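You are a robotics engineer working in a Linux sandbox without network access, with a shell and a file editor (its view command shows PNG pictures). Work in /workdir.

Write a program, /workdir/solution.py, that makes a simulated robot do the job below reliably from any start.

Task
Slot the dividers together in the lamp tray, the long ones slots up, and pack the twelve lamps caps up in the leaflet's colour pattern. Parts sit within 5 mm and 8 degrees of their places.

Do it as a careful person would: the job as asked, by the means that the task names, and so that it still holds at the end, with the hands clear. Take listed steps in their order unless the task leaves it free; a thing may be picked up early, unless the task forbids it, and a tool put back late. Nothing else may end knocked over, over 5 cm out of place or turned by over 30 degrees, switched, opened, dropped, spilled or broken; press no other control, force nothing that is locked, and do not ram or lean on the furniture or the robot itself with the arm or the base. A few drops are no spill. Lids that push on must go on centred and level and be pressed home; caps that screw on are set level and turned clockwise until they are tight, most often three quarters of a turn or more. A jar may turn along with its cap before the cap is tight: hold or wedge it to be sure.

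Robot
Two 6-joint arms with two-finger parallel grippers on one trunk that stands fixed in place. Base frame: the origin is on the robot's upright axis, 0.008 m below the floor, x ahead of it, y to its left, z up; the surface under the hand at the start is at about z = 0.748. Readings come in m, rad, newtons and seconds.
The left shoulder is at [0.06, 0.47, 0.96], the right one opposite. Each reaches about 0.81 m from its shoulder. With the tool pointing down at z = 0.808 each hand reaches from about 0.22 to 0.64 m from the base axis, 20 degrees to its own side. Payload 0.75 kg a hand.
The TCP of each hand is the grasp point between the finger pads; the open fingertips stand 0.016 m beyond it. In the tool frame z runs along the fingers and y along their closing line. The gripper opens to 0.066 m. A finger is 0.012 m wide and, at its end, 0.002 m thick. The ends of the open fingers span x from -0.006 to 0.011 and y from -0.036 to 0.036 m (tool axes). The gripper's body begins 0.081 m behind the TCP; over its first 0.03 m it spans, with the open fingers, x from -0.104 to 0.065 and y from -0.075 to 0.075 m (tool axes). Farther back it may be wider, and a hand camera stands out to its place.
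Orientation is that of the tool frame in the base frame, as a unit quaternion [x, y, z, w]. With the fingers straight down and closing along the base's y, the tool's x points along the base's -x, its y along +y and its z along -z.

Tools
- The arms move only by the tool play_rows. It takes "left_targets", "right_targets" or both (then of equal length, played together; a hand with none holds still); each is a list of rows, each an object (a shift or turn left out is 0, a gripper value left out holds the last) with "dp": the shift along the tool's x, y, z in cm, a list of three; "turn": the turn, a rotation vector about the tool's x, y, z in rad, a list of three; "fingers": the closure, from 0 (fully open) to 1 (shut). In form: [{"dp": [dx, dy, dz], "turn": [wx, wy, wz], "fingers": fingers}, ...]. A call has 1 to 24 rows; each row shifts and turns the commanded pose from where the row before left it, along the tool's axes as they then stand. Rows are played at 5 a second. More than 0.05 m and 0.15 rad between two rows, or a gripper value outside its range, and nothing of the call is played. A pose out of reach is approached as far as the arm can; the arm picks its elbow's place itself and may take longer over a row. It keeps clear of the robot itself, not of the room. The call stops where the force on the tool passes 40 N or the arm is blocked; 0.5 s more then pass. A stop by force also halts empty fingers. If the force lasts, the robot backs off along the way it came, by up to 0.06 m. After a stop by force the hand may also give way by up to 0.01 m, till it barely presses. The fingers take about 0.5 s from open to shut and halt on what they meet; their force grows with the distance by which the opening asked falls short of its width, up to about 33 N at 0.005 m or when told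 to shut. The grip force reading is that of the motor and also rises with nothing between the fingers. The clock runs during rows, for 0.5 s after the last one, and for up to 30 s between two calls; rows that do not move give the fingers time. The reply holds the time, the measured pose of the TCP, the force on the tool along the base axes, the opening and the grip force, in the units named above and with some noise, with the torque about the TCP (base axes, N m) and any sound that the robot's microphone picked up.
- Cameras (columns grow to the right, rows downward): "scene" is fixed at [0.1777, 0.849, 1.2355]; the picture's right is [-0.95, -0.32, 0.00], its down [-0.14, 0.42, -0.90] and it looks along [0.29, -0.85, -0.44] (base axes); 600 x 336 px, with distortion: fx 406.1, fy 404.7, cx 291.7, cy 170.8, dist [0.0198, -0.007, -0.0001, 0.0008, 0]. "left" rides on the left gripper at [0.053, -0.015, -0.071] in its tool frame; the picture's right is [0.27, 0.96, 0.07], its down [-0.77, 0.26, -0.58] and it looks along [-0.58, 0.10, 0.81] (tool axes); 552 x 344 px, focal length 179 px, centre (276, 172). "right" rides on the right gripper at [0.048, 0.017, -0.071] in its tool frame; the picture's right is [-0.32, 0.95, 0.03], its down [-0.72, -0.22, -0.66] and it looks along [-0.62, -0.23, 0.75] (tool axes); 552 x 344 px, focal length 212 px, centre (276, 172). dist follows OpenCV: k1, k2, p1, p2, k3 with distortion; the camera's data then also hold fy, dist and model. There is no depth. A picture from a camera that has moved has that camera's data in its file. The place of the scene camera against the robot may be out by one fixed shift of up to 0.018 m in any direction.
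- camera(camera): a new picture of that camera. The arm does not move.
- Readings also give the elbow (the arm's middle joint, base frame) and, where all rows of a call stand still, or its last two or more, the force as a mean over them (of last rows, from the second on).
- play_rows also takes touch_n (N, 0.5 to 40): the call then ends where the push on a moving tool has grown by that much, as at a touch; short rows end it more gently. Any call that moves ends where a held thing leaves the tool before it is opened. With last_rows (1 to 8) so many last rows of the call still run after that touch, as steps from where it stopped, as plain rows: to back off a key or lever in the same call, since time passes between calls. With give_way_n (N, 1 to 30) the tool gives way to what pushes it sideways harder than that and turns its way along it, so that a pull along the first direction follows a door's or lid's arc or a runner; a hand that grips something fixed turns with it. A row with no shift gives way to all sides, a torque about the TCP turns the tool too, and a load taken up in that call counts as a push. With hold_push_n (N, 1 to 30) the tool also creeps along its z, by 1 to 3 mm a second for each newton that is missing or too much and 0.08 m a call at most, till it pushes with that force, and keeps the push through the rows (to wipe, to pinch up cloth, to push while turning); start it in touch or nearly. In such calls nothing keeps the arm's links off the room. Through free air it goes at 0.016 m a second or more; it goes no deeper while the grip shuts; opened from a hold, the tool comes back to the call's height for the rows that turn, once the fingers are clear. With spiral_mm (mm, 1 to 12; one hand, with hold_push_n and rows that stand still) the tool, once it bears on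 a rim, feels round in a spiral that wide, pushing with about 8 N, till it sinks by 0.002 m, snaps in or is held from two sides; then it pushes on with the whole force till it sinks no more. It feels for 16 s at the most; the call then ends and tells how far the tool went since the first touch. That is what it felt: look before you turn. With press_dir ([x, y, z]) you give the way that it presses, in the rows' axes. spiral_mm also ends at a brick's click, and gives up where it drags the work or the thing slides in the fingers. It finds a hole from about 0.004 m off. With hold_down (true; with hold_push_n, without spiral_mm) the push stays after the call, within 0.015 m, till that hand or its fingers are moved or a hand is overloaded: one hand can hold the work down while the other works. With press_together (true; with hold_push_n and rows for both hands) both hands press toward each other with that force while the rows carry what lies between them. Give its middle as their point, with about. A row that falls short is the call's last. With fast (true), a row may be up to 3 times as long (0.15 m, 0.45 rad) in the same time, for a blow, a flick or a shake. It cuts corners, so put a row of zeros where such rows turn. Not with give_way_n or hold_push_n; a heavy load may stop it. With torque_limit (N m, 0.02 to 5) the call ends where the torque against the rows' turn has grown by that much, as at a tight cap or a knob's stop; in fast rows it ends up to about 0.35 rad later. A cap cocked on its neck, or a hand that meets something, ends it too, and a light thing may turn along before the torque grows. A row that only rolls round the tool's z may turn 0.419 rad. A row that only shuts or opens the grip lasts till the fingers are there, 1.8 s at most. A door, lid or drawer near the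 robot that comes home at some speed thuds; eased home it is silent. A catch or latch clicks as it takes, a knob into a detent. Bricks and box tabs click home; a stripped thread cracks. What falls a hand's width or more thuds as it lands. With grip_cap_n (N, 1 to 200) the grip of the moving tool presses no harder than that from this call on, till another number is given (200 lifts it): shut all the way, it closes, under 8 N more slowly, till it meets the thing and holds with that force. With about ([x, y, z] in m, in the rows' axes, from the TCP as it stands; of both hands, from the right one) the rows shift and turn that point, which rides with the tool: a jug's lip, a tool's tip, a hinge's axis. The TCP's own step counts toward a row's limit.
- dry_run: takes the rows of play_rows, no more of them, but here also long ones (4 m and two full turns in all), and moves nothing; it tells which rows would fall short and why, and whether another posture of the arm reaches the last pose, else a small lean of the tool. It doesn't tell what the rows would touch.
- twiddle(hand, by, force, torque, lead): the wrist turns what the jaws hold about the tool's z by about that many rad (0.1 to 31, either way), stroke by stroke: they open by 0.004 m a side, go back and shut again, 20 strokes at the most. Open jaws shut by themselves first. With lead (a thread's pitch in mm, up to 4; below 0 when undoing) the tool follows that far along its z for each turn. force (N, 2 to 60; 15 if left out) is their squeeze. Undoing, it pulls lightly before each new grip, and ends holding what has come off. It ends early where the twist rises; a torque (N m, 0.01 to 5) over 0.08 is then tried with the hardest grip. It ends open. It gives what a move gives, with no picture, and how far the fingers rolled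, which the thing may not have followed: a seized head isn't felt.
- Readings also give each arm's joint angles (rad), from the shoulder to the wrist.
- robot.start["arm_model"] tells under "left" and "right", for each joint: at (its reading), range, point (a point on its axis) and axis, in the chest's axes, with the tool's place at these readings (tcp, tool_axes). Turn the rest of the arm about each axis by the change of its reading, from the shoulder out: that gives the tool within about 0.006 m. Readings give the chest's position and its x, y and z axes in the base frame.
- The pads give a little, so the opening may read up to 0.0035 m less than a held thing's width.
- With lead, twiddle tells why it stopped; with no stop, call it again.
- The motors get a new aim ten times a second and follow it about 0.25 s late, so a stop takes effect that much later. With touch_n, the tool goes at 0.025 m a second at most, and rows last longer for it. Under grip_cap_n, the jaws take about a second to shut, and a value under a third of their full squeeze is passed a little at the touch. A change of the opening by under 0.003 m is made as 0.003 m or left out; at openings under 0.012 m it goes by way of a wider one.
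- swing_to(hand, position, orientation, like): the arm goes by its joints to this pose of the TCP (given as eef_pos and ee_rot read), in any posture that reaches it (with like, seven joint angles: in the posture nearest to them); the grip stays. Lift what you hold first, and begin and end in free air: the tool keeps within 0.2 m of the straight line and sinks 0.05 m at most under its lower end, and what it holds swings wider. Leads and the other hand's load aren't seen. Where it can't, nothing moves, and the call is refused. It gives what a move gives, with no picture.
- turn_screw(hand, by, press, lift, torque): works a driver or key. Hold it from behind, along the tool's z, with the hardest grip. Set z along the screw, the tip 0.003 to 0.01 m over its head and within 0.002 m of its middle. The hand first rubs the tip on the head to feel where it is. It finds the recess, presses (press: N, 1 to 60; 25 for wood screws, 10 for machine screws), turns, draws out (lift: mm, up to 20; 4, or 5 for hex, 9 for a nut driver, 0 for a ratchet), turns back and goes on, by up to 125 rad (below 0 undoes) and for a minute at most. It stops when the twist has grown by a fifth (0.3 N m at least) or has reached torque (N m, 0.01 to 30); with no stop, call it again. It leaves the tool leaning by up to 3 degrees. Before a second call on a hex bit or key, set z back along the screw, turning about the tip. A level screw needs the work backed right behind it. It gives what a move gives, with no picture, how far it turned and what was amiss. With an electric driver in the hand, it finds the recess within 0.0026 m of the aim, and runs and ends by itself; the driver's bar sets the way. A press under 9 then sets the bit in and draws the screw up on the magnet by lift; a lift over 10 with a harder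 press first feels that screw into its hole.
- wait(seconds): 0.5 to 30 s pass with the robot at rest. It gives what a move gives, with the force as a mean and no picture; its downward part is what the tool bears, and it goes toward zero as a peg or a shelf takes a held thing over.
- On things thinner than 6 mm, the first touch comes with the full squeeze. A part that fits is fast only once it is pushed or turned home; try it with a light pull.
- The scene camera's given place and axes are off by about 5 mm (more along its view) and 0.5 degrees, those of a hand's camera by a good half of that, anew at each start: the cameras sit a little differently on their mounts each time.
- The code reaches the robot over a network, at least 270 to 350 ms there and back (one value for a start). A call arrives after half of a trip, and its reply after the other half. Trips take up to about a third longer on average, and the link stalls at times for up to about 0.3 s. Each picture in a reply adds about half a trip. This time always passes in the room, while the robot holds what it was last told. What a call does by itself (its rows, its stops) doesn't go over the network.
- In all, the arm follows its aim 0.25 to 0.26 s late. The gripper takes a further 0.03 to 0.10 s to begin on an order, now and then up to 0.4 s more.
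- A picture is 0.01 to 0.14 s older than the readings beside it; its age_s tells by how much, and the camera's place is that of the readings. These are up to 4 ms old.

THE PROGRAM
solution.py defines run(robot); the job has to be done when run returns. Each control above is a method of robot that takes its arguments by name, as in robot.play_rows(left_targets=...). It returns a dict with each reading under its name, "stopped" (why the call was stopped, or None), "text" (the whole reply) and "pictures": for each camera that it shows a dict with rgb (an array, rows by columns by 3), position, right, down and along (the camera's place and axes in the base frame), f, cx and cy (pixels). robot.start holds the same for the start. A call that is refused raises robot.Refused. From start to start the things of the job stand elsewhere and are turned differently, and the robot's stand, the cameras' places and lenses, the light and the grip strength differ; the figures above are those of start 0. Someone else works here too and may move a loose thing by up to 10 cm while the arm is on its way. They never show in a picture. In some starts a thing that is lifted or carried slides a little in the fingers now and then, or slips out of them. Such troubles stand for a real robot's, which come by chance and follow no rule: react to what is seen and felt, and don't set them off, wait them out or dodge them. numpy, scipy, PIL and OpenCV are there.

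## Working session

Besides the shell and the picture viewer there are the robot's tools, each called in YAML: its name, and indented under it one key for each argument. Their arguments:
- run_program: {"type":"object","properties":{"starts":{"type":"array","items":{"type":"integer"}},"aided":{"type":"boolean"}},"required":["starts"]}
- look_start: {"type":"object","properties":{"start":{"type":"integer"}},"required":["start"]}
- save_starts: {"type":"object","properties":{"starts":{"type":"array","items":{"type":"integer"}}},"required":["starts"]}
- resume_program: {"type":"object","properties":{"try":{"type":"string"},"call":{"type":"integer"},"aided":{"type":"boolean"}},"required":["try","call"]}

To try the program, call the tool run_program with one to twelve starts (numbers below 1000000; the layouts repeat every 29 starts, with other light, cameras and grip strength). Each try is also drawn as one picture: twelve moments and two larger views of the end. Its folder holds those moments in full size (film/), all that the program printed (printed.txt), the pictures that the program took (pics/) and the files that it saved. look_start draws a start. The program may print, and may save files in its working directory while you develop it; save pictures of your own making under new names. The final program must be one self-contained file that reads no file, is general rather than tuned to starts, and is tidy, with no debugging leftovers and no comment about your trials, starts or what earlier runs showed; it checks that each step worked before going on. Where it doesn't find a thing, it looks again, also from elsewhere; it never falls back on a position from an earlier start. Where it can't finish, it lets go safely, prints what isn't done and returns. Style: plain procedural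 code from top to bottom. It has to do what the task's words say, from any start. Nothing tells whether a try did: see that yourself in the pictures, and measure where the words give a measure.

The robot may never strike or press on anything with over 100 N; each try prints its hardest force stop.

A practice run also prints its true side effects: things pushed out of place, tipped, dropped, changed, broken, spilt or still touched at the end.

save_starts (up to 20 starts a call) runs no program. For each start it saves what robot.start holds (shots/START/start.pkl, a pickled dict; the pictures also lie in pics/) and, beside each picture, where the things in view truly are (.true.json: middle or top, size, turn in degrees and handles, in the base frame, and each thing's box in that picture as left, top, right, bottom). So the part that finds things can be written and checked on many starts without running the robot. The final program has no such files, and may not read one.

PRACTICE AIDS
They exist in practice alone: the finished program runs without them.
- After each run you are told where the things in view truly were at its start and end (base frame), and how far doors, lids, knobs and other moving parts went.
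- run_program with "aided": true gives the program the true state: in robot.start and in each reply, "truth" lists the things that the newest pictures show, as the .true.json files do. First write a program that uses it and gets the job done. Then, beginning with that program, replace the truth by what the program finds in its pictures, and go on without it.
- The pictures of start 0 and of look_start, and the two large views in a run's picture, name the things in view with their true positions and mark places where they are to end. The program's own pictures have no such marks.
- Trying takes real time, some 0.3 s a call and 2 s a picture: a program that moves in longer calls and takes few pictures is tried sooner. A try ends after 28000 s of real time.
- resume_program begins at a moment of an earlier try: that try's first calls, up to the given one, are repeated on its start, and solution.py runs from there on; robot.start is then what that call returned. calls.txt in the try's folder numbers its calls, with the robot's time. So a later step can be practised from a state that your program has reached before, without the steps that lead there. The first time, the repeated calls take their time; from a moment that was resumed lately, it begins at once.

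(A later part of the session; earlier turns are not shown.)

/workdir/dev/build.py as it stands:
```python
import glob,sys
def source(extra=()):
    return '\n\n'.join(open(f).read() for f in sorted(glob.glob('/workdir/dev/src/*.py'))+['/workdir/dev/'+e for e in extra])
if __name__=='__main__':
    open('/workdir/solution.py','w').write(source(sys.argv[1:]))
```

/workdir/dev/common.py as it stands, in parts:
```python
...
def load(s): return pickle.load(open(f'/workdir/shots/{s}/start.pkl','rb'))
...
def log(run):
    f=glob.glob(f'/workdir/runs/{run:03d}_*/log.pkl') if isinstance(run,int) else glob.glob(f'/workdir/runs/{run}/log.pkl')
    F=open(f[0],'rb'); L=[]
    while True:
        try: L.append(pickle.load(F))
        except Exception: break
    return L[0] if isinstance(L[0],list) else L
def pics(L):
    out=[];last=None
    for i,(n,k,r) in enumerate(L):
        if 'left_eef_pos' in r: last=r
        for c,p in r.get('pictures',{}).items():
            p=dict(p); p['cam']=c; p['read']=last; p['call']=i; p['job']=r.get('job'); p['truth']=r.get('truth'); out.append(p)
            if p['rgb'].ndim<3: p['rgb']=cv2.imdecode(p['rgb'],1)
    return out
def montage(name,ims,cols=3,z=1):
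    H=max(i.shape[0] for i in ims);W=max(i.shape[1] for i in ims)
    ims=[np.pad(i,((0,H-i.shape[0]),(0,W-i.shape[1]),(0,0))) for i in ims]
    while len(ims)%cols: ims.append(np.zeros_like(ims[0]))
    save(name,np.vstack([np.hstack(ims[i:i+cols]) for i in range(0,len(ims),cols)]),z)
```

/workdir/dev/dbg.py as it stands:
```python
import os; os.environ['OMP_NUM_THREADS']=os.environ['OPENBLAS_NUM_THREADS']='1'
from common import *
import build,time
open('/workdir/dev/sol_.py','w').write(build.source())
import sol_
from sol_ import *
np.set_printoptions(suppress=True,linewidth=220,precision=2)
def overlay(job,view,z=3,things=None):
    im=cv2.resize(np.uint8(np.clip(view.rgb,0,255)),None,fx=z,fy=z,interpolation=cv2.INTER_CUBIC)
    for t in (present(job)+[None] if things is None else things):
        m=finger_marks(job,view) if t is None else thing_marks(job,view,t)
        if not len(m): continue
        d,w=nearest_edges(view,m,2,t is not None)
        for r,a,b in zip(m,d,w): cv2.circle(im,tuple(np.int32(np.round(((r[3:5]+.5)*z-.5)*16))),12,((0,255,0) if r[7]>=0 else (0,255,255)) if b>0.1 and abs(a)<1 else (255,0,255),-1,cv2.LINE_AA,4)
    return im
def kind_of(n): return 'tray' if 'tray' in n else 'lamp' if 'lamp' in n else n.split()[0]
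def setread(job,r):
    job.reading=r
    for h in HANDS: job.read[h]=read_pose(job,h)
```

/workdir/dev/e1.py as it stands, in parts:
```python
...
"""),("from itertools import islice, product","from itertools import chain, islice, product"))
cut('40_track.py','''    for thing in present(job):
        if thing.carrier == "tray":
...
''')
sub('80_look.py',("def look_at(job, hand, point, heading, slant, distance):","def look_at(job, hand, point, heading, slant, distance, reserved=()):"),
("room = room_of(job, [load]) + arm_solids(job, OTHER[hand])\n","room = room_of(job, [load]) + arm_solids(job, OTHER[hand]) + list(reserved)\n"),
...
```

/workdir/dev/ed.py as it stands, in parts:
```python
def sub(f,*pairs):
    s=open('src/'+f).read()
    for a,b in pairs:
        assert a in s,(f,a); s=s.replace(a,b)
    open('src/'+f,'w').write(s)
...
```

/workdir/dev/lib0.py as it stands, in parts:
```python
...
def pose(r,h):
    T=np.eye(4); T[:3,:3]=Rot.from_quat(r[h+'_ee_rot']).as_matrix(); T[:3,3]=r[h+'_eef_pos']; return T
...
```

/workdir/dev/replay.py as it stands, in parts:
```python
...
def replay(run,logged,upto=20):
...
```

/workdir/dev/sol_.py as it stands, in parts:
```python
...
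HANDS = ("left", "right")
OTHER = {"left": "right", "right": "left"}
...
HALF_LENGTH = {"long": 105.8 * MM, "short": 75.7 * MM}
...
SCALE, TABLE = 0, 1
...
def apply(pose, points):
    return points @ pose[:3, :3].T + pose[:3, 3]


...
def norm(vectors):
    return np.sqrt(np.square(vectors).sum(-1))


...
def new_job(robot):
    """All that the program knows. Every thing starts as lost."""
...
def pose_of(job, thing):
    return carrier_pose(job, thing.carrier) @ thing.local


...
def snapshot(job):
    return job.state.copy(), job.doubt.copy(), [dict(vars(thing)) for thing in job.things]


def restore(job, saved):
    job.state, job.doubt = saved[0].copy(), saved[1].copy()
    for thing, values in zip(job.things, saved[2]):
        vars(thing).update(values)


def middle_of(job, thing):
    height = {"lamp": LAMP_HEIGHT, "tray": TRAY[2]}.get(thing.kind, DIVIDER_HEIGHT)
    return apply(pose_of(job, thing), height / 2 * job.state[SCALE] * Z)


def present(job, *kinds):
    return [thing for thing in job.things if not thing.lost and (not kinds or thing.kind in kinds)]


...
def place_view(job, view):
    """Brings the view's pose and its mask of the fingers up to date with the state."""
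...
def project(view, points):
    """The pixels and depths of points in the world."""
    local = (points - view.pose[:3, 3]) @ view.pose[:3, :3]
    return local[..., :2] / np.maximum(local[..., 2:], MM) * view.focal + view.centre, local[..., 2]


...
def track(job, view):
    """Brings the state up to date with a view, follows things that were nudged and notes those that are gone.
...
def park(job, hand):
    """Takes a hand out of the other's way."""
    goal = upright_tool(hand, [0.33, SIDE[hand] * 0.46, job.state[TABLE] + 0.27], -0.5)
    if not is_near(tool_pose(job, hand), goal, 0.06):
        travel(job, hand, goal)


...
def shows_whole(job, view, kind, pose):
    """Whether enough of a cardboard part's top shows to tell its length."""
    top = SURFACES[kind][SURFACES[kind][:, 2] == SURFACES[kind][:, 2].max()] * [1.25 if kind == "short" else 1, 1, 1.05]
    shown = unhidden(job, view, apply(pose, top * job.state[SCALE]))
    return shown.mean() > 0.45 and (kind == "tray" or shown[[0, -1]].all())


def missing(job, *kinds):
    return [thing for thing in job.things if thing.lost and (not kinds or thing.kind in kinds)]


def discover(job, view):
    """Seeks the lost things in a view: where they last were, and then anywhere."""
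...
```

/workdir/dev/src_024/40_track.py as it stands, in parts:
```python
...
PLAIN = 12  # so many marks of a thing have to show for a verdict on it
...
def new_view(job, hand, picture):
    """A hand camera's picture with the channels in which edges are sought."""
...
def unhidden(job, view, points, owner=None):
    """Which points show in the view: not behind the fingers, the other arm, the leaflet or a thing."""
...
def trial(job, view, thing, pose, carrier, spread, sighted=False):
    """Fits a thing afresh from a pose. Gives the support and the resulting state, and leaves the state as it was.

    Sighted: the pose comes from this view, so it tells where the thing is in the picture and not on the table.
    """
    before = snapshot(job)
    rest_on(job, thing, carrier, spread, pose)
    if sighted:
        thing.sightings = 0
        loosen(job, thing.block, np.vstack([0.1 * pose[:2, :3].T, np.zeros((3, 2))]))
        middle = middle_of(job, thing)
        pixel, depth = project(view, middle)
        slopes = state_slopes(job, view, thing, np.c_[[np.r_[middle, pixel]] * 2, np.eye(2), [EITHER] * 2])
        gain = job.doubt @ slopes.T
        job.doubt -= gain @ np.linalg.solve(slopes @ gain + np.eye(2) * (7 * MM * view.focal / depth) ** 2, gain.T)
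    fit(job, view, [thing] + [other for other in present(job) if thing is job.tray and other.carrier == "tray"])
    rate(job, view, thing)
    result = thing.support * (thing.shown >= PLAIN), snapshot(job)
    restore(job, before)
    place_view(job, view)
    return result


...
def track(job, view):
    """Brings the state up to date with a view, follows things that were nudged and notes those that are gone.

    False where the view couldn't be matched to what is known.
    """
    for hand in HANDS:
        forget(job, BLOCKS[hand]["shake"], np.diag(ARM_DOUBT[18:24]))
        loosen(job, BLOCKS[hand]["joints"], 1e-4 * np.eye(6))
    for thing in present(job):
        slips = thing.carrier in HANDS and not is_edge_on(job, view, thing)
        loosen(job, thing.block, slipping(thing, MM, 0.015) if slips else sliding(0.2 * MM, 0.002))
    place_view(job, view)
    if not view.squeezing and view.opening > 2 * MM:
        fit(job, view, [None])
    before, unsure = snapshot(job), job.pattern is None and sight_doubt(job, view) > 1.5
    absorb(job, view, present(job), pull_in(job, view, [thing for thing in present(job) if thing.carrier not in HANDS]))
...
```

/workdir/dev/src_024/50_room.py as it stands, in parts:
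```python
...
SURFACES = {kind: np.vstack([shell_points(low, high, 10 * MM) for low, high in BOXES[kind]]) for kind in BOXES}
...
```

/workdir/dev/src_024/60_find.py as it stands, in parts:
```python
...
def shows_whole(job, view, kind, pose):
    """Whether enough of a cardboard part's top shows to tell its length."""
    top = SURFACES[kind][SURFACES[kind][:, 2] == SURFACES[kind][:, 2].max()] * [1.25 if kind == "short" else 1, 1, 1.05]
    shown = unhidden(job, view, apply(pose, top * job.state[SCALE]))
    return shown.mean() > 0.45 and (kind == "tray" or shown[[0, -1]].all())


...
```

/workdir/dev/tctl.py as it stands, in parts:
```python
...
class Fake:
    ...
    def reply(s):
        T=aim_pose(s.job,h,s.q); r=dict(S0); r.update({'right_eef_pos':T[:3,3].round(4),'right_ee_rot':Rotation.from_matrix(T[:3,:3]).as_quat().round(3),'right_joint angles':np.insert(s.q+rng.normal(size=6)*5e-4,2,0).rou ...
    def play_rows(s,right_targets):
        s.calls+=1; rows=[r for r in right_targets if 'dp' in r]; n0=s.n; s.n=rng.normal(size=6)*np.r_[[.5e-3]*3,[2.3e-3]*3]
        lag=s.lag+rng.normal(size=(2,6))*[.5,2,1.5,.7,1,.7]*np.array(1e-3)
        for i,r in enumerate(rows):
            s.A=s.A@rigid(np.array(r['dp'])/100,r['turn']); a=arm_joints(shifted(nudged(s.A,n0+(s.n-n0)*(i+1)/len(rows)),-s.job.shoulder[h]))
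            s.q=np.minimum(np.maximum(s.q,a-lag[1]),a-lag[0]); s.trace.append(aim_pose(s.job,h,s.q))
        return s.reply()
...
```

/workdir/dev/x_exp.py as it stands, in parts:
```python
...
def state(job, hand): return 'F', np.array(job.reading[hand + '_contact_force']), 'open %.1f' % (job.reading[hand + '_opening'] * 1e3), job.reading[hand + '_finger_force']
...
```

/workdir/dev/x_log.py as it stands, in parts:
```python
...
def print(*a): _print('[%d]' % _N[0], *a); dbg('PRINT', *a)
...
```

View /workdir/view/a.png

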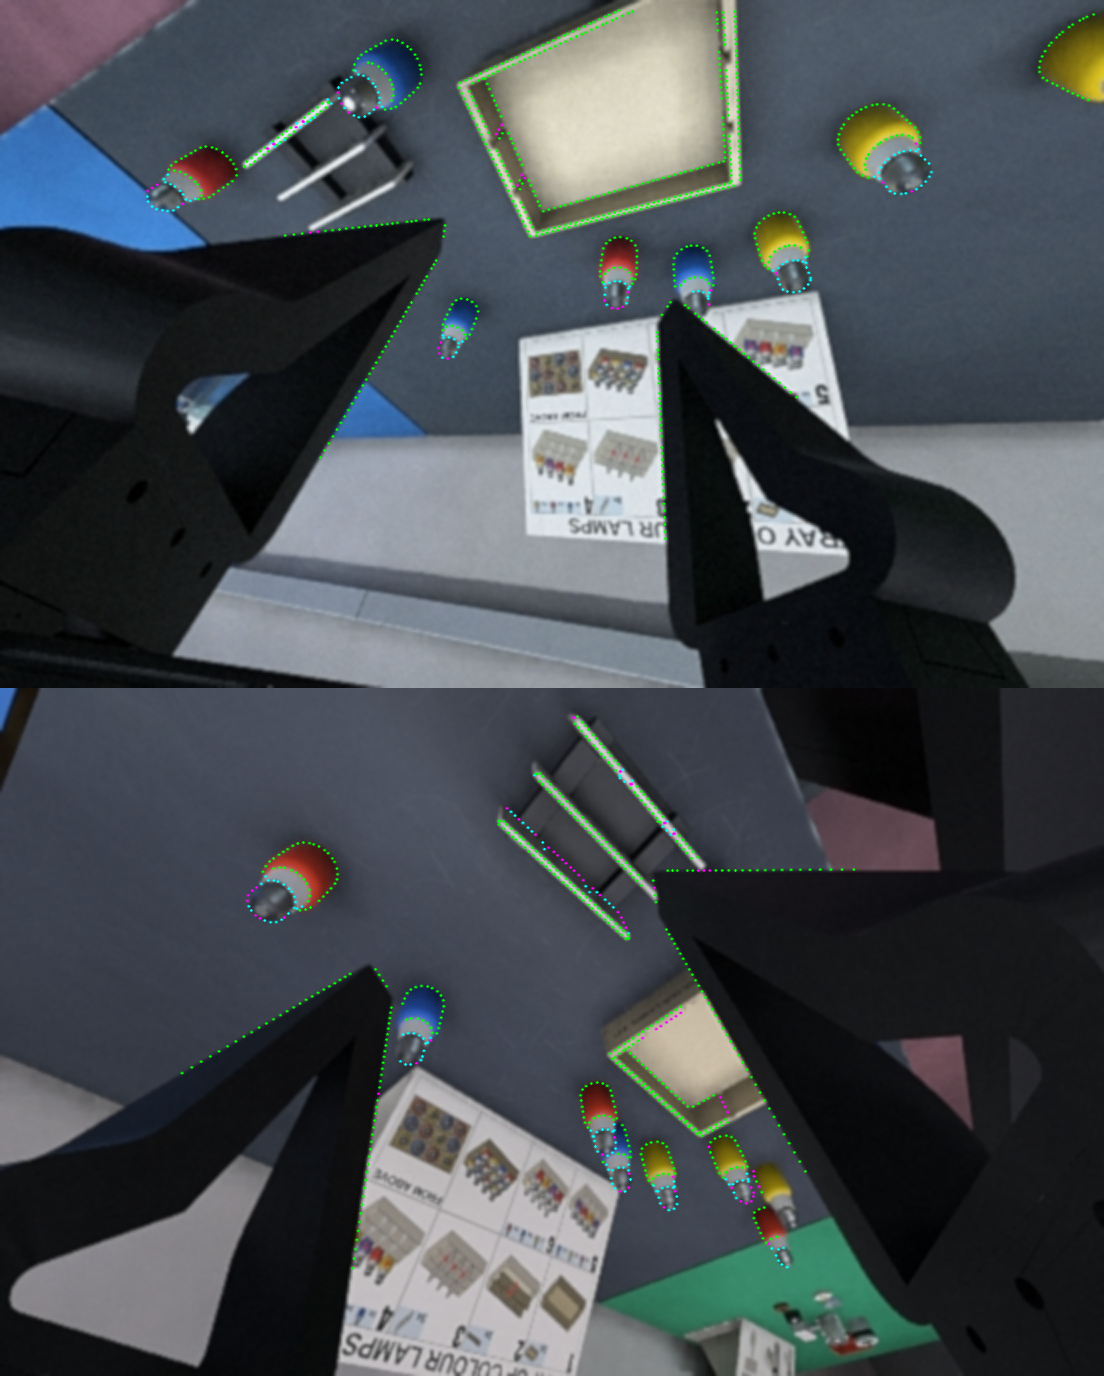

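```bash
cd /workdir/dev; cat > t_127.py <<'E'
from replay import *
_t=sol_.trial
def tr(job,view,thing,pose,*a,**k):
    r=_t(job,view,thing,pose,*a,**k)
    if thing.kind in HALF_LENGTH:
        s=snapshot(job); restore(job,r[1]); place_view(job,view)
        print(thing.kind,pose[:3,3]*1e3,'->',pose_of(job,thing)[:3,3]*1e3,r[0],shows_whole(job,view,thing.kind,pose_of(job,thing)))
        restore(job,s); place_view(job,view)
    return r
sol_.trial=tr
for job,n,v in replay('024_start127','025_start127',2):
    print(n)
    if track(job,v): discover(job,v)
print(SURFACES['long'][SURFACES['long'][:,2]>0.05])
L=log('025_start128')
for i in range(405,416):
    n,k,r=L[i]
    if n=='camera': continue
    print(i,n,len(k.get('right_targets',[])),np.array(r['right_eef_pos'])*1e3,np.array(r['right_joint angles']),r['right_contact_force'],np.array(r['left_eef_pos'])*1e3,r['right_elbow'])
    for row in k.get('right_targets',[])[:4]: print('      ',np.array(row.get('dp',0)),np.array(row.get('turn',0)))
E
python3 t_127.py; cat src/50_room.py
```

```text
006_left.png
long [ 387.5  -222.5   741.49] -> [ 382.61 -207.07  741.81] 0.3 True
long [ 345.   -215.    741.49] -> [ 352.   -213.4   741.09] 0.8419864559819413 False
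long [ 417.5  -170.    741.49] -> [ 424.05 -165.68  741.86] 0.3 False
short [ 397.5  -232.5   741.55] -> [ 392.79 -233.72  741.42] 0.3 True
short [ 390.   -200.    741.55] -> [ 398.2  -203.    741.76] 0.6333333333333333 True
009_left.png
long [330.   395.   742.25] -> [329.14 396.34 742.69] 0.9214365881032548 True
short [372.5  370.   742.35] -> [370.74 370.66 742.9 ] 0.3 True
short [365.   425.   742.35] -> [365.14 425.51 742.85] 0.3 True
short [362.5  450.   742.35] -> [363.01 446.63 742.37] 0.3 True
short [215.   417.5  742.35] -> [214.43 415.92 741.97] 0.23774787535410769 True
[[-0.11 -0.    0.06]
 [-0.11  0.    0.06]
 [-0.1  -0.    0.06]
 [-0.1   0.    0.06]
 [-0.09 -0.    0.06]
 [-0.09  0.    0.06]
 [-0.08 -0.    0.06]
 [-0.08  0.    0.06]
 [-0.07 -0.    0.06]
 [-0.07  0.    0.06]
 [-0.06 -0.    0.06]
 [-0.06  0.    0.06]
 [-0.05 -0.    0.06]
 [-0.05  0.    0.06]
 [-0.04 -0.    0.06]
 [-0.04  0.    0.06]
 [-0.03 -0.    0.06]
 [-0.03  0.    0.06]
 [-0.02 -0.    0.06]
 [-0.02  0.    0.06]
 [-0.01 -0.    0.06]
 [-0.01  0.    0.06]
 [ 0.   -0.    0.06]
 [ 0.    0.    0.06]
 [ 0.01 -0.    0.06]
 [ 0.01  0.    0.06]
 [ 0.02 -0.    0.06]
 [ 0.02  0.    0.06]
 [ 0.03 -0.    0.06]
 [ 0.03  0.    0.06]
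 [ 0.04 -0.    0.06]
 [ 0.04  0.    0.06]
 [ 0.05 -0.    0.06]
 [ 0.05  0.    0.06]
 [ 0.06 -0.    0.06]
 [ 0.06  0.    0.06]
 [ 0.07 -0.    0.06]
 [ 0.07  0.    0.06]
 [ 0.08 -0.    0.06]
 [ 0.08  0.    0.06]
 [ 0.09 -0.    0.06]
 [ 0.09  0.    0.06]
 [ 0.1  -0.    0.06]
 [ 0.1   0.    0.06]
 [ 0.11 -0.    0.06]
 [ 0.11  0.    0.06]]
405 play_rows 2 [333.3  94.9 819.3] [ 1.12  0.99  0.    0.8  -0.02  1.1   0.09] [-13.2, -26.6, 1.4] [ 333.2  457.7 1008.7] [0.1819, -0.215, 1.076]
       0 0
       0 0
407 play_rows 11 [329.8  90.1 950.2] [ 1.13  0.91  0.    0.51 -0.01  1.46  0.07] [-1.0, -2.9, -10.3] [ 333.2  457.7 1008.7] [0.1779, -0.2229, 1.0969]
       [-1.76  0.05 -4.53] [-0.   -0.05  0.  ]
       [-0.37 -0.   -1.39] [ 0. -0.  0.]
       [-0.36 -0.   -1.39] [ 0. -0. -0.]
       [-0.36  0.21 -1.39] [-0. -0. -0.]
409 play_rows 10 [370.   63.5 951.7] [ 1.04  0.88  0.    0.56  0.02  1.44 -0.05] [-14.8, -25.3, -8.2] [ 333.2  457.9 1008.7] [0.1961, -0.239, 1.1059]
       [ 0.47 -3.65  0.47] [-0.    0.01 -0.02]
       [ 0.33 -3.55 -0.09] [-0.    0.   -0.02]
       [ 0.61 -3.51 -0.17] [-0.    0.   -0.02]
       [ 0.88 -3.45 -0.25] [-0.   -0.   -0.02]
410 swing_to 0 [368.3  63.3 946. ] [ 1.04  0.88  0.    0.58  0.02  1.44 -0.04] [-5.4, -8.0, 2.4] [ 333.2  457.9 1008.7] [0.1961, -0.2379, 1.1049]
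411 play_rows 9 [399.5  41.2 945. ] [ 0.98  0.86  0.    0.62  0.03  1.41 -0.1 ] [-17.7, -26.3, -6.0] [ 333.2  457.9 1008.7] [0.2091, -0.2502, 1.111]
       [-0.29 -3.12 -2.75] [ 0.01 -0.05  0.02]
       [ 0.51 -3.37 -0.16] [ 0.01 -0.    0.02]
       [ 0.64 -3.35 -0.2 ] [ 0.01 -0.    0.02]
       [ 0.77 -3.32 -0.23] [ 0.01 -0.    0.02]
412 play_rows 8 [428.3  17.5 957.7] [ 0.91  0.82  0.    0.66  0.04  1.4  -0.14] [-21.2, -25.7, -8.5] [ 333.2  457.9 1008.7] [0.219, -0.265, 1.122]
       [-0.4  -3.07 -3.4 ] [ 0.01 -0.06  0.02]
       [ 0.65 -3.3  -0.19] [ 0.01 -0.    0.02]
       [ 0.77 -3.27 -0.23] [ 0.01 -0.    0.02]
       [ 0.9  -3.23 -0.26] [ 0.01 -0.01  0.02]
413 swing_to 0 [426.9  18.2 952. ] [ 0.91  0.83  0.    0.66  0.04  1.4  -0.14] [-6.8, -8.1, -0.3] [ 333.2  457.9 1008.7] [0.22, -0.264, 1.1199]
414 play_rows 7 [ 534.6 -101.1  945.2] [ 0.63  0.76  0.    0.81  0.09  1.32 -0.32] [29.6, 22.3, 4.1] [ 333.2  457.9 1008.7] [0.2621, -0.3229, 1.137]
       [-0.02 -3.09 -2.43] [ 0.01 -0.05  0.02]
       [ 0.75 -3.16 -0.17] [ 0.01 -0.    0.02]
       [ 0.86 -3.13 -0.2 ] [ 0.01 -0.    0.02]
       [ 0.97 -3.1  -0.23] [ 0.01 -0.    0.02]
# ---------------------------------------------------------------- clearance

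ROOMY = 30 * MM  # More clearance than this isn't measured.


def shell_points(low, high, spacing):
    """Points on the surface of a box."""
    grid = np.array(list(product(*(np.linspace(a, b, 2 + int((b - a) / spacing)) for a, b in zip(low, high)))))
    return np.unique(grid[((grid == low) | (grid == high)).any(1)], axis=0)


def finger_points():
    points = []
    for z in MM * np.r_[17:-24:-4, -28:-81:-8]:
        low, high, thickness = (np.interp(-z, -FINGER_SECTIONS[:, 0], column) for column in FINGER_SECTIONS.T[1:])
        points.append(np.insert(shell_points([low, 0], [high, thickness], 12 * MM), 2, z, axis=1))
    return np.vstack(points)


FINGER_POINTS = finger_points()
BODY_POINTS = np.vstack([shell_points(low, high, 16 * MM) for low, high in HAND_BOXES])
SURFACES = {kind: np.vstack([shell_points(low, high, 10 * MM) for low, high in BOXES[kind]]) for kind in BOXES}
SURFACES["lamp"] = rings(np.vstack([LAMP_BODY, LAMP_CAP]), 12)
LAMP_DISCS = MM * np.array([[[-22, 0], [22, 56]], [[-16.5, 56], [16.5, 78]], [[-13, 78], [13, 103]]])


def hand_points(opening):
    finger = FINGER_POINTS + opening / 2 * Y
    return np.vstack([BODY_POINTS, finger, finger * [1, -1, 1]])


def surface_points(job, kind, pose):
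    return apply(pose, SURFACES[kind] * job.state[SCALE])


def moving_points(job, hand):
    """The hand as it is now and what it holds, in the tool frame."""
    load = held_by(job, hand)
    points = hand_points(job.reading[hand + "_opening"])
    return points if load is None else np.vstack([points, surface_points(job, load.kind, load.local)])


def solid(boxes, pose, owner=None):
    """An obstacle made of boxes, or of discs where they are given as radius and height."""
    low, high = boxes[:, 0].min(0)[[0, -2, -1]], boxes[:, 1].max(0)[[0, -2, -1]]
    corners = apply(pose, np.array(list(product(*zip(low, high)))))
    return SimpleNamespace(boxes=boxes, back=inverse(pose), owner=owner,
                           low=corners.min(0) - ROOMY, high=corners.max(0) + ROOMY)


def part_solid(job, kind, pose, owner=None):
    return solid(BOXES.get(kind, LAMP_DISCS) * job.state[SCALE], pose, owner)


def hand_solid(tool, opening):
    fingers = []
    for z in MM * np.r_[9:-33:-8, -80]:
        low, high, thickness = (np.interp(min(-z, 55 * MM), -FINGER_SECTIONS[:, 0], column)
                                for column in FINGER_SECTIONS.T[1:])
        front = fingers[-1][0][2] if fingers else FINGER_SECTIONS[0, 0]
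        fingers.append([[low, -opening / 2 - thickness, z], [high, opening / 2 + thickness, front]])
    return solid(np.vstack([HAND_BOXES, fingers]), tool)


def arm_solids(job, hand, tool=None):
    """A hand and its forearm as obstacles: where they are, or with the tool at this pose."""
    frames = true_frames(job, hand, read_joints(job, hand) if tool is None else motor_joints(job, hand, tool))
    forearm = np.array([[[-0.04, -0.04, -0.03], [0.04, 0.04, FOREARM + 0.03]]])
    return [hand_solid(frames[-1], job.reading[hand + "_opening"]), solid(forearm, frames[2])]


def room_of(job, without=()):
    """The obstacles, the table first."""
    table = solid(np.array([[[0, -1.5, -0.5], [1.5, 1.5, 0]]]), carrier_pose(job, "table"))
    return [table, solid(TRUNK, rigid())] + job.fixtures + [
        part_solid(job, thing.kind, pose_of(job, thing), thing) for thing in present(job)
        if not any(thing is other for other in without)]


def distances(obstacle, points):
    local = apply(obstacle.back, points)
    if obstacle.boxes.shape[2] == 2:
        local = np.c_[norm(local[:, :2]), local[:, 2]]
    beyond = np.maximum(obstacle.boxes[:, None, 0] - local, local - obstacle.boxes[:, None, 1])
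    return (norm(np.maximum(beyond, 0)) + np.minimum(beyond.max(2), 0)).min(0)


def clearance(room, points):
    least, low, high = ROOMY, points.min(0), points.max(0)
    points = points[np.argsort(points[:, 2])]
    for obstacle in room:
        if (obstacle.low < high).all() and (obstacle.high > low).all():
            near = points[:np.searchsorted(points[:, 2], obstacle.high[2])]
            near = near[((near > obstacle.low) & (near < obstacle.high)).all(1)]
            least = distances(obstacle, near).min(initial=least)
    return least


def swept(poses, points):
    return np.vstack([apply(pose, points) for pose in poses])


def wrist_of(job, hand, tool):
    return tool[:3, 3] - WRIST_TO_TCP * tool[:3, 2] - job.shoulder[hand] - job.state[BLOCKS[hand]["base"]][:3]


def drawn_in(job, hand, tool, stretch=STRETCH):
    """The pose moved level toward the shoulder as far as the arm's length asks for."""
    wrist = wrist_of(job, hand, tool)
    excess = norm(wrist[:2]) - np.sqrt(max(stretch ** 2 - wrist[2] ** 2, 0.01))
    return shifted(tool, -max(excess, 0) * unit(wrist * [1, 1, 0]))


def lift_needed(job, tool, points):
    """How far the tool has to rise for these of its points to pass over standing lamps."""
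    return job.state[TABLE] + LAMP_HEIGHT * job.state[SCALE] + ROOMY - apply(tool, points)[:, 2].min()


def column_over(job, hand, tool, lift):
    """Poses from this one upward, as straight as the arm's length allows."""
    return [drawn_in(job, hand, shifted(tool, height * Z))
            for height in np.linspace(0, max(lift, 0), 1 + int(np.ceil(max(lift, 0) / 0.025)))]
```

```bash
cd /workdir/dev; cat ed.py ts.sh; nproc; ls -d ../runs/*/log.pkl | wc -l; ls -d ../runs/0{16,17,18,19,21,22,25}*/log.pkl | wc -l; cat src/85_steps.py
```

```text
def sub(f,*pairs):
    s=open('src/'+f).read()
    for a,b in pairs:
        assert a in s,(f,a); s=s.replace(a,b)
    open('src/'+f,'w').write(s)
def cut(f,a,b,new):
    s=open('src/'+f).read(); i=s.index(a); j=s.index(b,i) if b else len(s); open('src/'+f,'w').write(s[:i]+new+s[j:])
ls -d ../runs/$1_* | xargs -P2 -n2 python3 tsurvey.py | sort
2
82
60
# ---------------------------------------------------------------- taking and putting

GENTLY, FIRMLY = 12, 200  # limits of the grip in newtons


def name_of(thing):
    return f"{thing.colour} lamp" if thing.kind == "lamp" else f"{thing.kind} divider"


def has_hold(job, hand):
    return job.reading[hand + "_opening"] > 1.2 * MM and job.reading[hand + "_finger_force"] > 3


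def check_hold(job, hand, thing):
    if not has_hold(job, hand):
        raise Setback(f"the {name_of(thing)} isn't in the {hand} hand")


def close_in(job, hand, thing, grip, approach):
    """Brings the open fingers around a thing by way of a stop this far off, and shuts them on it."""
    start = middle_of(job, thing)
    for offset, level, upward in ((approach, 3 * MM, 8 * MM), (0 * Z, 1.2 * MM, 2.5 * MM)):
        slide_to(job, hand, shifted(pose_of(job, thing) @ grip, offset))
        look(job, hand)
        if thing.lost or thing.misses or norm(middle_of(job, thing) - start) > 8 * MM:
            raise Setback(f"the {name_of(thing)} isn't where it was")
        settle(job, hand, shifted(pose_of(job, thing) @ grip, offset), PAD[None], level, upward)
    set_fingers(job, hand, 0, grip_cap_n=GENTLY if is_broad(thing.kind, grip) else FIRMLY)
    check_hold(job, hand, thing)
    rest_on(job, thing, hand, sliding(MM, 0.02, MM, 0.02))


def pick_up(job, move):
    hand, thing = move.hand, move.thing
    start, grip = middle_of(job, thing), inverse(pose_of(job, thing)) @ move.take
    opening = opening_for(thing.kind, grip, TAKING)
    park(job, OTHER[hand])
    if move.take[2, 0] < -0.25:  # The camera hangs under the tool and won't see the thing from above.
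        inspect(job, start, hand)
    else:
        travel(job, hand, hovering(job, hand, move.take), opening)
        look(job, hand)
    for swerve in (0.5, -0.5):
        if not thing.lost and not is_seen(thing):
            inspect(job, start, hand, swerve)
    thing.lost = not is_seen(thing)
    if thing.lost or norm(middle_of(job, thing) - start) > 8 * MM:
        raise Setback(f"the {name_of(thing)} isn't where it was")
    pose = pose_of(job, thing)
    if clearance(room_of(job, [thing]), hold_sweep(job, hand, thing.kind, pose, pose @ grip, TAKING)) < 0:
        raise Setback(f"something is in the way of the {name_of(thing)}")
    travel(job, hand, hovering(job, hand, shifted(pose @ grip, approach_to(pose @ grip))), opening)
    close_in(job, hand, thing, grip, approach_to(pose @ grip))
    look(job, hand)
    rise(job, hand)
    check_hold(job, hand, thing)
    look(job, hand)


def hand_over(job, move):
    giver, taker, thing = move.hand, move.last_hand, move.thing
    pose, grip = move.swap
    opening = opening_for(thing.kind, inverse(thing.local), TAKING)
    travel(job, giver, pose @ inverse(thing.local))
    travel(job, taker, pose_of(job, thing) @ grip @ rigid(-0.06 * Z), opening_for(thing.kind, grip, TAKING))
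    check_hold(job, giver, thing)
    look(job, giver)
    look(job, taker)
    close_in(job, taker, thing, grip, -34 * MM * tool_pose(job, taker)[:3, 2])
    set_fingers(job, giver, opening)
    slide_to(job, giver, tool_pose(job, giver) @ rigid(-0.06 * Z))
    park(job, giver)
    check_hold(job, taker, thing)
    look(job, taker)


def putting_pose(job, thing, place, height=0.0):
    """The tool's pose that holds a thing this high over a place, as thing and place are known now."""
    return shifted(carrier_pose(job, place.carrier) @ place.local @ inverse(thing.local), height * Z)


def feet_of(job, thing):
    """The ends of a held thing's underside, in the tool frame."""
    return apply(thing.local, np.outer([-1, 1], X) * HALF_LENGTH.get(thing.kind, 0) * job.state[SCALE])


def watch(job, hand, thing, place):
    """Looks at a held thing and its place, and tells whether both were seen.

    The other hand helps where one view isn't enough, as with a divider, which its own hand sees edge on.
    """
    check_hold(job, hand, thing)
    look(job, hand)
    unseen = [other for other in (thing, job.tray)[:1 + (place.carrier == "tray")] if not is_seen(other)]
    helper, point = OTHER[hand], pose_of(job, place)[:3, 3] + 0.08 * Z
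    reserved = [part for height in (0, 0.07, 0.14)
                for part in arm_solids(job, hand, putting_pose(job, thing, place, height))]
    headings = list(bearing(job, helper, point) + np.array([0, 0.5, -0.5]))
    if thing.kind != "lamp":  # A view of its face comes first.
        headings.sort(key=lambda heading: -min(abs((rigid(turn=-heading * Z) @ pose_of(job, thing))[0, 1]), 0.6))
    for tries, heading in enumerate(headings):
        needed = unseen or (thing.kind != "lamp" and tries == 0)
        if needed and look_at(job, helper, point, heading, 0.9, 0.38, reserved):
            unseen = [other for other in unseen if not is_seen(other)]
    return not unseen


def lower(job, hand, thing, place, entry):
    """Lowers a held thing step by step from this height. False where it is held up."""
    feet = feet_of(job, thing)
    for height in np.linspace(entry, -MM, 1 + int(entry / (15 * MM if thing.kind == "lamp" else 10 * MM)))[1:]:
        goal = putting_pose(job, thing, place, height)
        slide_to(job, hand, goal, 7 * MM, free=False)
        lag = (apply(tool_pose(job, hand), feet) - apply(goal, feet))[:, 2].mean()
        if lag > 9 * MM:
            return False
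    if lag > 2.5 * MM:
        slide_to(job, hand, shifted(goal, -lag * Z), 7 * MM, free=False)
    return True


def check_plan(job, move, place):
    if not is_near(putting_pose(job, move.thing, place), move.put, 4 * MM + move.margin):
        raise Setback(f"the {name_of(move.thing)} has slid in the fingers, or its place has moved")


def put_in_place(job, move, place):
    hand, thing, entry = move.last_hand, move.thing, entry_lift(job, move.goal)
    check_plan(job, move, place)
    park(job, OTHER[hand])
    travel(job, hand, hovering(job, hand, putting_pose(job, thing, place)))
    job.failed.append((hand, move.put))
    for height in (None, entry + 5 * MM):
        if height:
            slide_to(job, hand, putting_pose(job, thing, place, height))
        if not watch(job, hand, thing, place):
            raise Setback(f"the {name_of(thing)} or its place can't be seen")
        check_plan(job, move, place)
    settle(job, hand, putting_pose(job, thing, place, entry), feet_of(job, thing), 1.2 * MM, 5 * MM)
    down = lower(job, hand, thing, place, entry)
    loosen(job, job.tray.block, sliding(1.5 * MM, 0.01))
    watch(job, hand, thing, place)
    if not down or (np.abs(misfit(job, thing, pose_of(job, place))) > (6 * MM, 6 * MM, 0.12)).any():
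        raise Setback(f"the {name_of(thing)} didn't go into its place")
    set_fingers(job, hand, opening_for(thing.kind, inverse(thing.local), LEAVING))
    job.failed.pop()
    rest_on(job, thing, place.carrier, sliding(1.5 * MM, 0.01), pose_of(job, place))
    rise(job, hand)


def confirm(job, hand, thing, place):
    """Sees where a thing that was let go has come to rest. One view alone doesn't show that it sits badly."""
    look(job, hand)
    for swerve in (0, 0.7, -0.7):
        if not (is_seen(thing) and sits_at(job, thing, pose_of(job, place))):
            rest_on(job, thing, place.carrier, sliding(1.5 * MM, 0.01), pose_of(job, place))
            inspect(job, middle_of(job, thing), hand, swerve)
    thing.lost = not is_seen(thing)


def carry(job, move):
    """Makes a move. A hold is listed as failed until it has worked."""
    carrier = "tray" if over_tray(job, move.goal[:3, 3]) else "table"
    job.target = place = SimpleNamespace(carrier=carrier, local=inverse(carrier_pose(job, carrier)) @ move.goal)
    if move.thing.carrier != move.hand:
        job.failed.append((move.hand, move.take))
        pick_up(job, move)
        job.failed.pop()
    if move.swap:
        hand_over(job, move)
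    place.local = place.local @ min(
        TURNS[move.thing.kind], key=lambda turn: norm(step_between(move.goal @ turn, move.put @ move.thing.local)))
    put_in_place(job, move, place)
    confirm(job, move.last_hand, move.thing, place)


def roll_closer(job):
    """Rolls a fallen lamp that no grip gets at a little way, and has it sought anew. False where there is none."""
    for lamp in loose_things(job, "lamp"):
        stroke = plan_roll(job, lamp)
        if stroke:
            hand, start, end = stroke
            park(job, OTHER[hand])
            travel(job, hand, hovering(job, hand, start), SLIT)
            slide_to(job, hand, shifted(start, 0.02 * Z))
            lamp.lost = True
            for pose in (start, end):
                slide_to(job, hand, pose, 7 * MM, free=False)
            return True
    return False
```

```bash
cd /workdir/dev; python3 - <<'E'
from ed import *
sub('40_track.py',("""    result = thing.support * (thing.shown >= PLAIN), snapshot(job)
""","""    whole = not (sighted and thing.kind in HALF_LENGTH) or shows_whole(job, view, thing.kind, pose_of(job, thing))
    result = thing.support * (thing.shown >= PLAIN and whole), snapshot(job)
"""))
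sub('80_look.py',("""    for hand in HANDS:
        park(job, OTHER[hand])
        for x, y, heading""","""    for divider in present(job, "long", "short"):  # After a survey that failed, their kinds may be mixed up.
        divider.lost, divider.sightings = True, 0
    for hand in HANDS:
        park(job, OTHER[hand])
        for x, y, heading"""))
E
cat > tkind.py <<'E'
from dbg import *
import sys,traceback
mode=sys.argv[1]
_sw=sol_.shows_whole
def sw(job,view,kind,pose):
    if mode=='A' and traceback.extract_stack()[-2].name=='trial': return True
    if mode=='C' and kind!='tray':
        top = SURFACES[kind][SURFACES[kind][:, 2] == SURFACES[kind][:, 2].max()] * [1.25 if kind == "short" else 1, 1, 1.05]
        shown = unhidden(job, view, apply(pose, top * job.state[SCALE]))
        return shown.mean()>0.45 and shown[:4].all() and shown[-4:].all()
    return _sw(job,view,kind,pose)
sol_.shows_whole=sw
for n in sys.argv[2:]:
    name=n.strip('/').split('/')[-1]
    F=open(n+'/log.pkl','rb'); L=[pickle.load(F) for _ in range(110)]
    job=new_job(SimpleNamespace(start=L[0][2])); P=pics(L); hist=[]; wrong=0
    ref=next(j for j in (SimpleNamespace(**pickle.loads(p['job'])) for p in P[15:]) if j.pattern)
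    R=[(t.kind,middle_of(ref,t)) for t in present(ref,'long','short')]
    for i,p in list(enumerate(P))[3:15]:
        setread(job,p['read']); v=new_view(job,p['cam'],p); ok=track(job,v)
        if ok: discover(job,v)
        w=sum(min(R,key=lambda r:norm(r[1]-middle_of(job,t)))[0]!=t.kind or min(norm(r[1]-middle_of(job,t)) for r in R)>.04 for t in present(job,'long','short')); wrong+=w
        hist.append(''.join('%x'%len(present(job,k)) for k in('long','short'))+'*'*w)
    print(mode,name,' '.join(hist),'| miss',len(missing(job,'long','short')),'wrong',wrong,flush=True)
E
python3 -c "import dbg"; time (for m in A B C; do ls -d ../runs/0{19,21,22,25}_* | xargs -P2 -n10 python3 tkind.py $m | sort > /tmp/kind_$m.txt; echo $m $(wc -l < /tmp/kind_$m.txt); grep -v 'miss 0 wrong 0' /tmp/kind_$m.txt; done)
```

```text
Still running in the background as job /tmp/bash_jobs.1000/7c34cb933185 (pid 8408).
```

```bash
cat /tmp/bash_jobs.1000/7c34cb933185/std*; sleep 240; cat /tmp/bash_jobs.1000/7c34cb933185/std* | tail -20
```

```text
A 38
A 019_start76 01 21 21 21 21 21 21 22 22 22 22 22 | miss 1 wrong 0
A 019_start77 01 01 01 01 01 11 11 13 13 13 13 13 | miss 1 wrong 0
A 019_start81 12* 22* 22* 22* 22* 22* 22* 13 13 13 13 13 | miss 1 wrong 7
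A 019_start82 00 20 20 21 23** 23** 23** 22* 22* 23 23 23 | miss 0 wrong 8
A 019_start84 00 20 20 20 21* 21* 23 23 23 23 23 23 | miss 0 wrong 2
A 019_start85 00 00 00 10 10 10 10 13 13 13 13 13 | miss 1 wrong 0
A 019_start87 01 21 21 21 21 21 21 22 22 22 22 22 | miss 1 wrong 0
A 021_start88 00 20 20 20 20 20 20 22 22 22 22 22 | miss 1 wrong 0
A 021_start91 00 20 20 20 20 20 20 22 22 22 22 22 | miss 1 wrong 0
A 021_start97 00 10 10 10 10 10 11* 13* 13* 13* 13* 13* | miss 1 wrong 6
A 021_start99 10* 20* 20* 20* 20* 20* 20* 22* 22* 22* 22* 13 | miss 1 wrong 11
A 022_start102 20 21* 21* 21* 20 20 20 22 22 22 22 22 | miss 1 wrong 3
A 022_start105 01 21 21 21 21 21 21 22 22 22 22 22 | miss 1 wrong 0
A 022_start109 22 22 22 22 22 22 22 22 22 22 22 22 | miss 1 wrong 0
A 022_start111 00 10 10 10 11* 11* 13* 12 12 13 13 13 | miss 1 wrong 3
A 022_start105 01 21 21 21 21 21 21 22 22 22 22 22 | miss 1 wrong 0
A 022_start109 22 22 22 22 22 22 22 22 22 22 22 22 | miss 1 wrong 0
A 022_start111 00 10 10 10 11* 11* 13* 12 12 13 13 13 | miss 1 wrong 3
B 38
B 019_start76 01 21 21 21 21 21 21 22 22 22 22 22 | miss 1 wrong 0
B 019_start77 01 01 01 01 01 11 11 12 12 12 12 12 | miss 2 wrong 0
B 019_start80 21 21 21 21 21 21 21 22 22 22 22 22 | miss 1 wrong 0
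B 019_start81 12* 22* 22* 22* 22* 22* 22* 13 13 13 13 13 | miss 1 wrong 7
B 019_start82 00 20 20 21 23** 23** 23** 22* 22* 23 23 23 | miss 0 wrong 8
B 019_start84 00 20 20 20 21* 21* 23 23 23 23 23 23 | miss 0 wrong 2
B 019_start85 00 00 00 10 10 10 10 13 13 13 13 13 | miss 1 wrong 0
B 019_start87 00 10 10 10 10 20 20 22 22 22 22 22 | miss 1 wrong 0
B 021_start88 00 20 20 20 20 20 20 22 22 22 22 22 | miss 1 wrong 0
B 021_start91 00 20 20 20 20 20 20 22 22 22 22 22 | miss 1 wrong 0
B 021_start97 00 10 10 10 10 10 11* 13* 13* 13* 13* 13* | miss 1 wrong 6
B 021_start99 10* 20* 20* 20* 20* 20* 20* 22* 22* 22* 22* 13 | miss 1 wrong 11
B 022_start102 20 21* 21* 21* 20 20 20 22 22 22 22 22 | miss 1 wrong 3
B 022_start105 01 21 21 21 21 21 21 22 22 22 22 22 | miss 1 wrong 0
B 022_start109 22 22 22 22 22 22 22 22 22 22 22 22 | miss 1 wrong 0
B 022_start111 00 10 10 10 11* 11* 13* 12 12 13 13 13 | miss 1 wrong 3
```

```bash
cd /workdir/dev; grep '^C' /tmp/bash_jobs.1000/7c34cb933185/stdout; python3 replay.py 024_start127 025_start127 | sed 's/array//g;s/np.float64//g' | cut -c1-60; cat > t_w.py <<'E'
from dbg import *
ims=[]
for name,idx in (('019_start81',0),('019_start82',4),('019_start84',4),('021_start97',6),('021_start99',0),('022_start102',1),('022_start111',4)):
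    F=open('../runs/'+name+'/log.pkl','rb'); L=[pickle.load(F) for _ in range(110)]
    job=new_job(SimpleNamespace(start=L[0][2])); P=pics(L)
    for p in P[3:4+idx]:
        setread(job,p['read']); v=new_view(job,p['cam'],p)
        if track(job,v): discover(job,v)
    im=overlay(job,v,1,present(job,'long','short'))
    for t in present(job,'long','short'): cv2.putText(im,'%s %.2f'%(t.kind[0],t.support),tuple(int(x) for x in project(v,middle_of(job,t))[0]),0,.45,(255,60,60),1)
    ims.append(im)
montage('a.png',ims,3,1)
E
python3 t_w.py
```

```text
C 38
C 019_start76 01 21 21 21 21 21 21 22 22 22 22 22 | miss 1 wrong 0
C 019_start77 01 01 01 01 01 11 11 12 12 12 12 12 | miss 2 wrong 0
C 019_start80 21 21 21 21 21 21 21 22 22 22 22 22 | miss 1 wrong 0
C 019_start82 00 20 20 21 23** 23** 23** 22* 22* 23 23 23 | miss 0 wrong 8
C 019_start84 00 20 20 20 21* 21* 23 23 23 23 23 23 | miss 0 wrong 2
C 019_start85 00 00 00 10 10 10 10 13 13 13 13 13 | miss 1 wrong 0
C 019_start87 00 10 10 10 10 20 20 22 22 22 22 22 | miss 1 wrong 0
C 021_start88 00 20 20 20 20 20 20 22 22 22 22 22 | miss 1 wrong 0
C 021_start91 00 20 20 20 20 20 20 22 22 22 22 22 | miss 1 wrong 0
C 021_start97 00 10 10 10 10 10 11* 13* 13* 13* 13* 13* | miss 1 wrong 6
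C 021_start99 10* 20* 20* 20* 20* 20* 20* 22* 22* 22* 22* 13 | miss 1 wrong 11
C 022_start102 20 21* 21* 21* 20 20 20 22 22 22 22 22 | miss 1 wrong 3
C 022_start105 01 21 21 21 21 21 21 22 22 22 22 22 | miss 1 wrong 0
C 022_start109 22 22 22 22 22 22 22 22 22 22 22 22 | miss 1 wrong 0
C 022_start111 00 10 10 10 11* 11* 13* 12 12 13 13 13 | miss 1 wrong 3
006_left.png True 1008 scale 0.945 table 0.7375 []
009_left.png True 1209 scale 0.941 table 0.7383 [(([329., 39
012_left.png True 120a scale 0.940 table 0.7385 [(([329., 39
015_left.png True 120b scale 0.941 table 0.7360 [(([329., 39
018_left.png True 120c scale 0.942 table 0.7346 [(([330., 39
021_left.png True 120c scale 0.943 table 0.7341 [(([330., 39
025_right.png True 121c scale 0.943 table 0.7339 [(([331., 3
028_right.png True 122c scale 0.941 table 0.7332 [(([331., 3
031_right.png True 122c scale 0.941 table 0.7337 [(([331., 3
034_right.png True 122c scale 0.941 table 0.7334 [(([331., 3
037_right.png True 122c scale 0.941 table 0.7336 [(([331., 3
040_right.png True 123c scale 0.941 table 0.7339 [(([329., 3
043_right.png True 123c scale 0.941 table 0.7340 [(([329., 3
046_right.png True 123c scale 0.941 table 0.7339 [(([329., 3
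049_right.png True 123c scale 0.940 table 0.7343 [(([328., 3
052_right.png True 123c scale 0.940 table 0.7343 [(([328., 3
056_left.png True 123c scale 0.940 table 0.7343 [(([329., 39
059_left.png True 123c scale 0.940 table 0.7341 [(([329., 39
063_right.png True 123c scale 0.940 table 0.7341 [(([329., 3
067_left.png True 123c scale 0.940 table 0.7341 [(([329., 39
```

View /workdir/view/a.png

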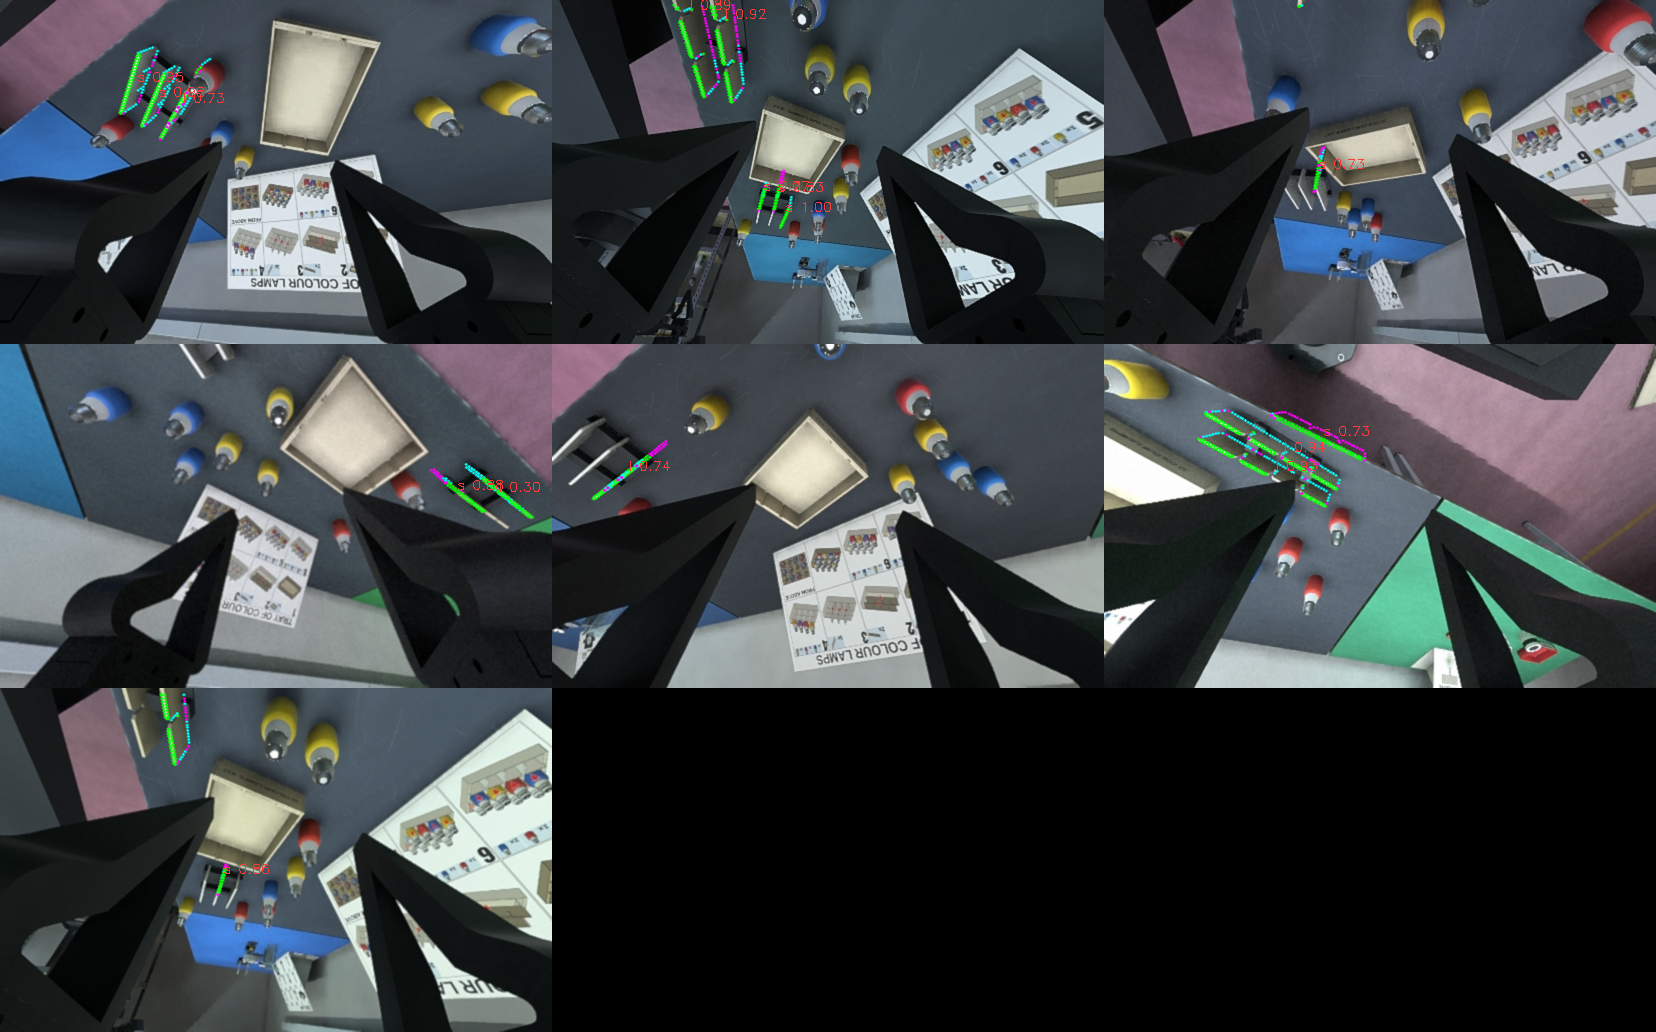

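```bash
cd /workdir/dev; python3 - <<'E'
from ed import *
sub('60_find.py',("shown[[0, -1]].all())","shown[np.r_[:4, -4:0]].all())"))
E
cat > tkind2.py <<'E'
from dbg import *
import sys
_t=sol_.trial; R=[]; cur=['']
def tr(job,view,thing,pose,carrier,spread,sighted=False):
    r=_t(job,view,thing,pose,carrier,spread,sighted)
    if thing.kind in HALF_LENGTH and sighted:
        if r[0]>=0.72:
            s=snapshot(job); restore(job,r[1]); place_view(job,view); m=middle_of(job,thing); b=min(R,key=lambda r:norm(r[1]-m)); d=m-view.pose[:3,3]
            print(cur[0],thing.kind,int(b[0]==thing.kind and norm(b[1]-m)<.03),'%.2f %.3f %.2f'%(r[0],norm(d),-d[2]/norm(d)),[x is b for x in R].index(True),flush=True)
            restore(job,s); place_view(job,view)
        return 0,r[1]
    return r
sol_.trial=tr
for n in sys.argv[1:]:
    name=n.strip('/').split('/')[-1]
    F=open(n+'/log.pkl','rb'); L=[pickle.load(F) for _ in range(110)]
    job=new_job(SimpleNamespace(start=L[0][2])); P=pics(L)
    ref=next(j for j in (SimpleNamespace(**pickle.loads(p['job'])) for p in P[15:]) if j.pattern)
    R[:]=[(t.kind,middle_of(ref,t)) for t in present(ref,'long','short')]
    for i,p in list(enumerate(P))[3:17]:
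        cur[0]=name+' %d'%i
        setread(job,p['read']); v=new_view(job,p['cam'],p)
        if track(job,v): discover(job,v)
E
python3 -c "import dbg"; ls -d ../runs/0{19,21,22,25}_* | xargs -P2 -n10 python3 tkind2.py > /tmp/kind2.txt; wc -l /tmp/kind2.txt
```

```text
Still running in the background as job /tmp/bash_jobs.1000/fc79bd5a3bdc (pid 8977).
```

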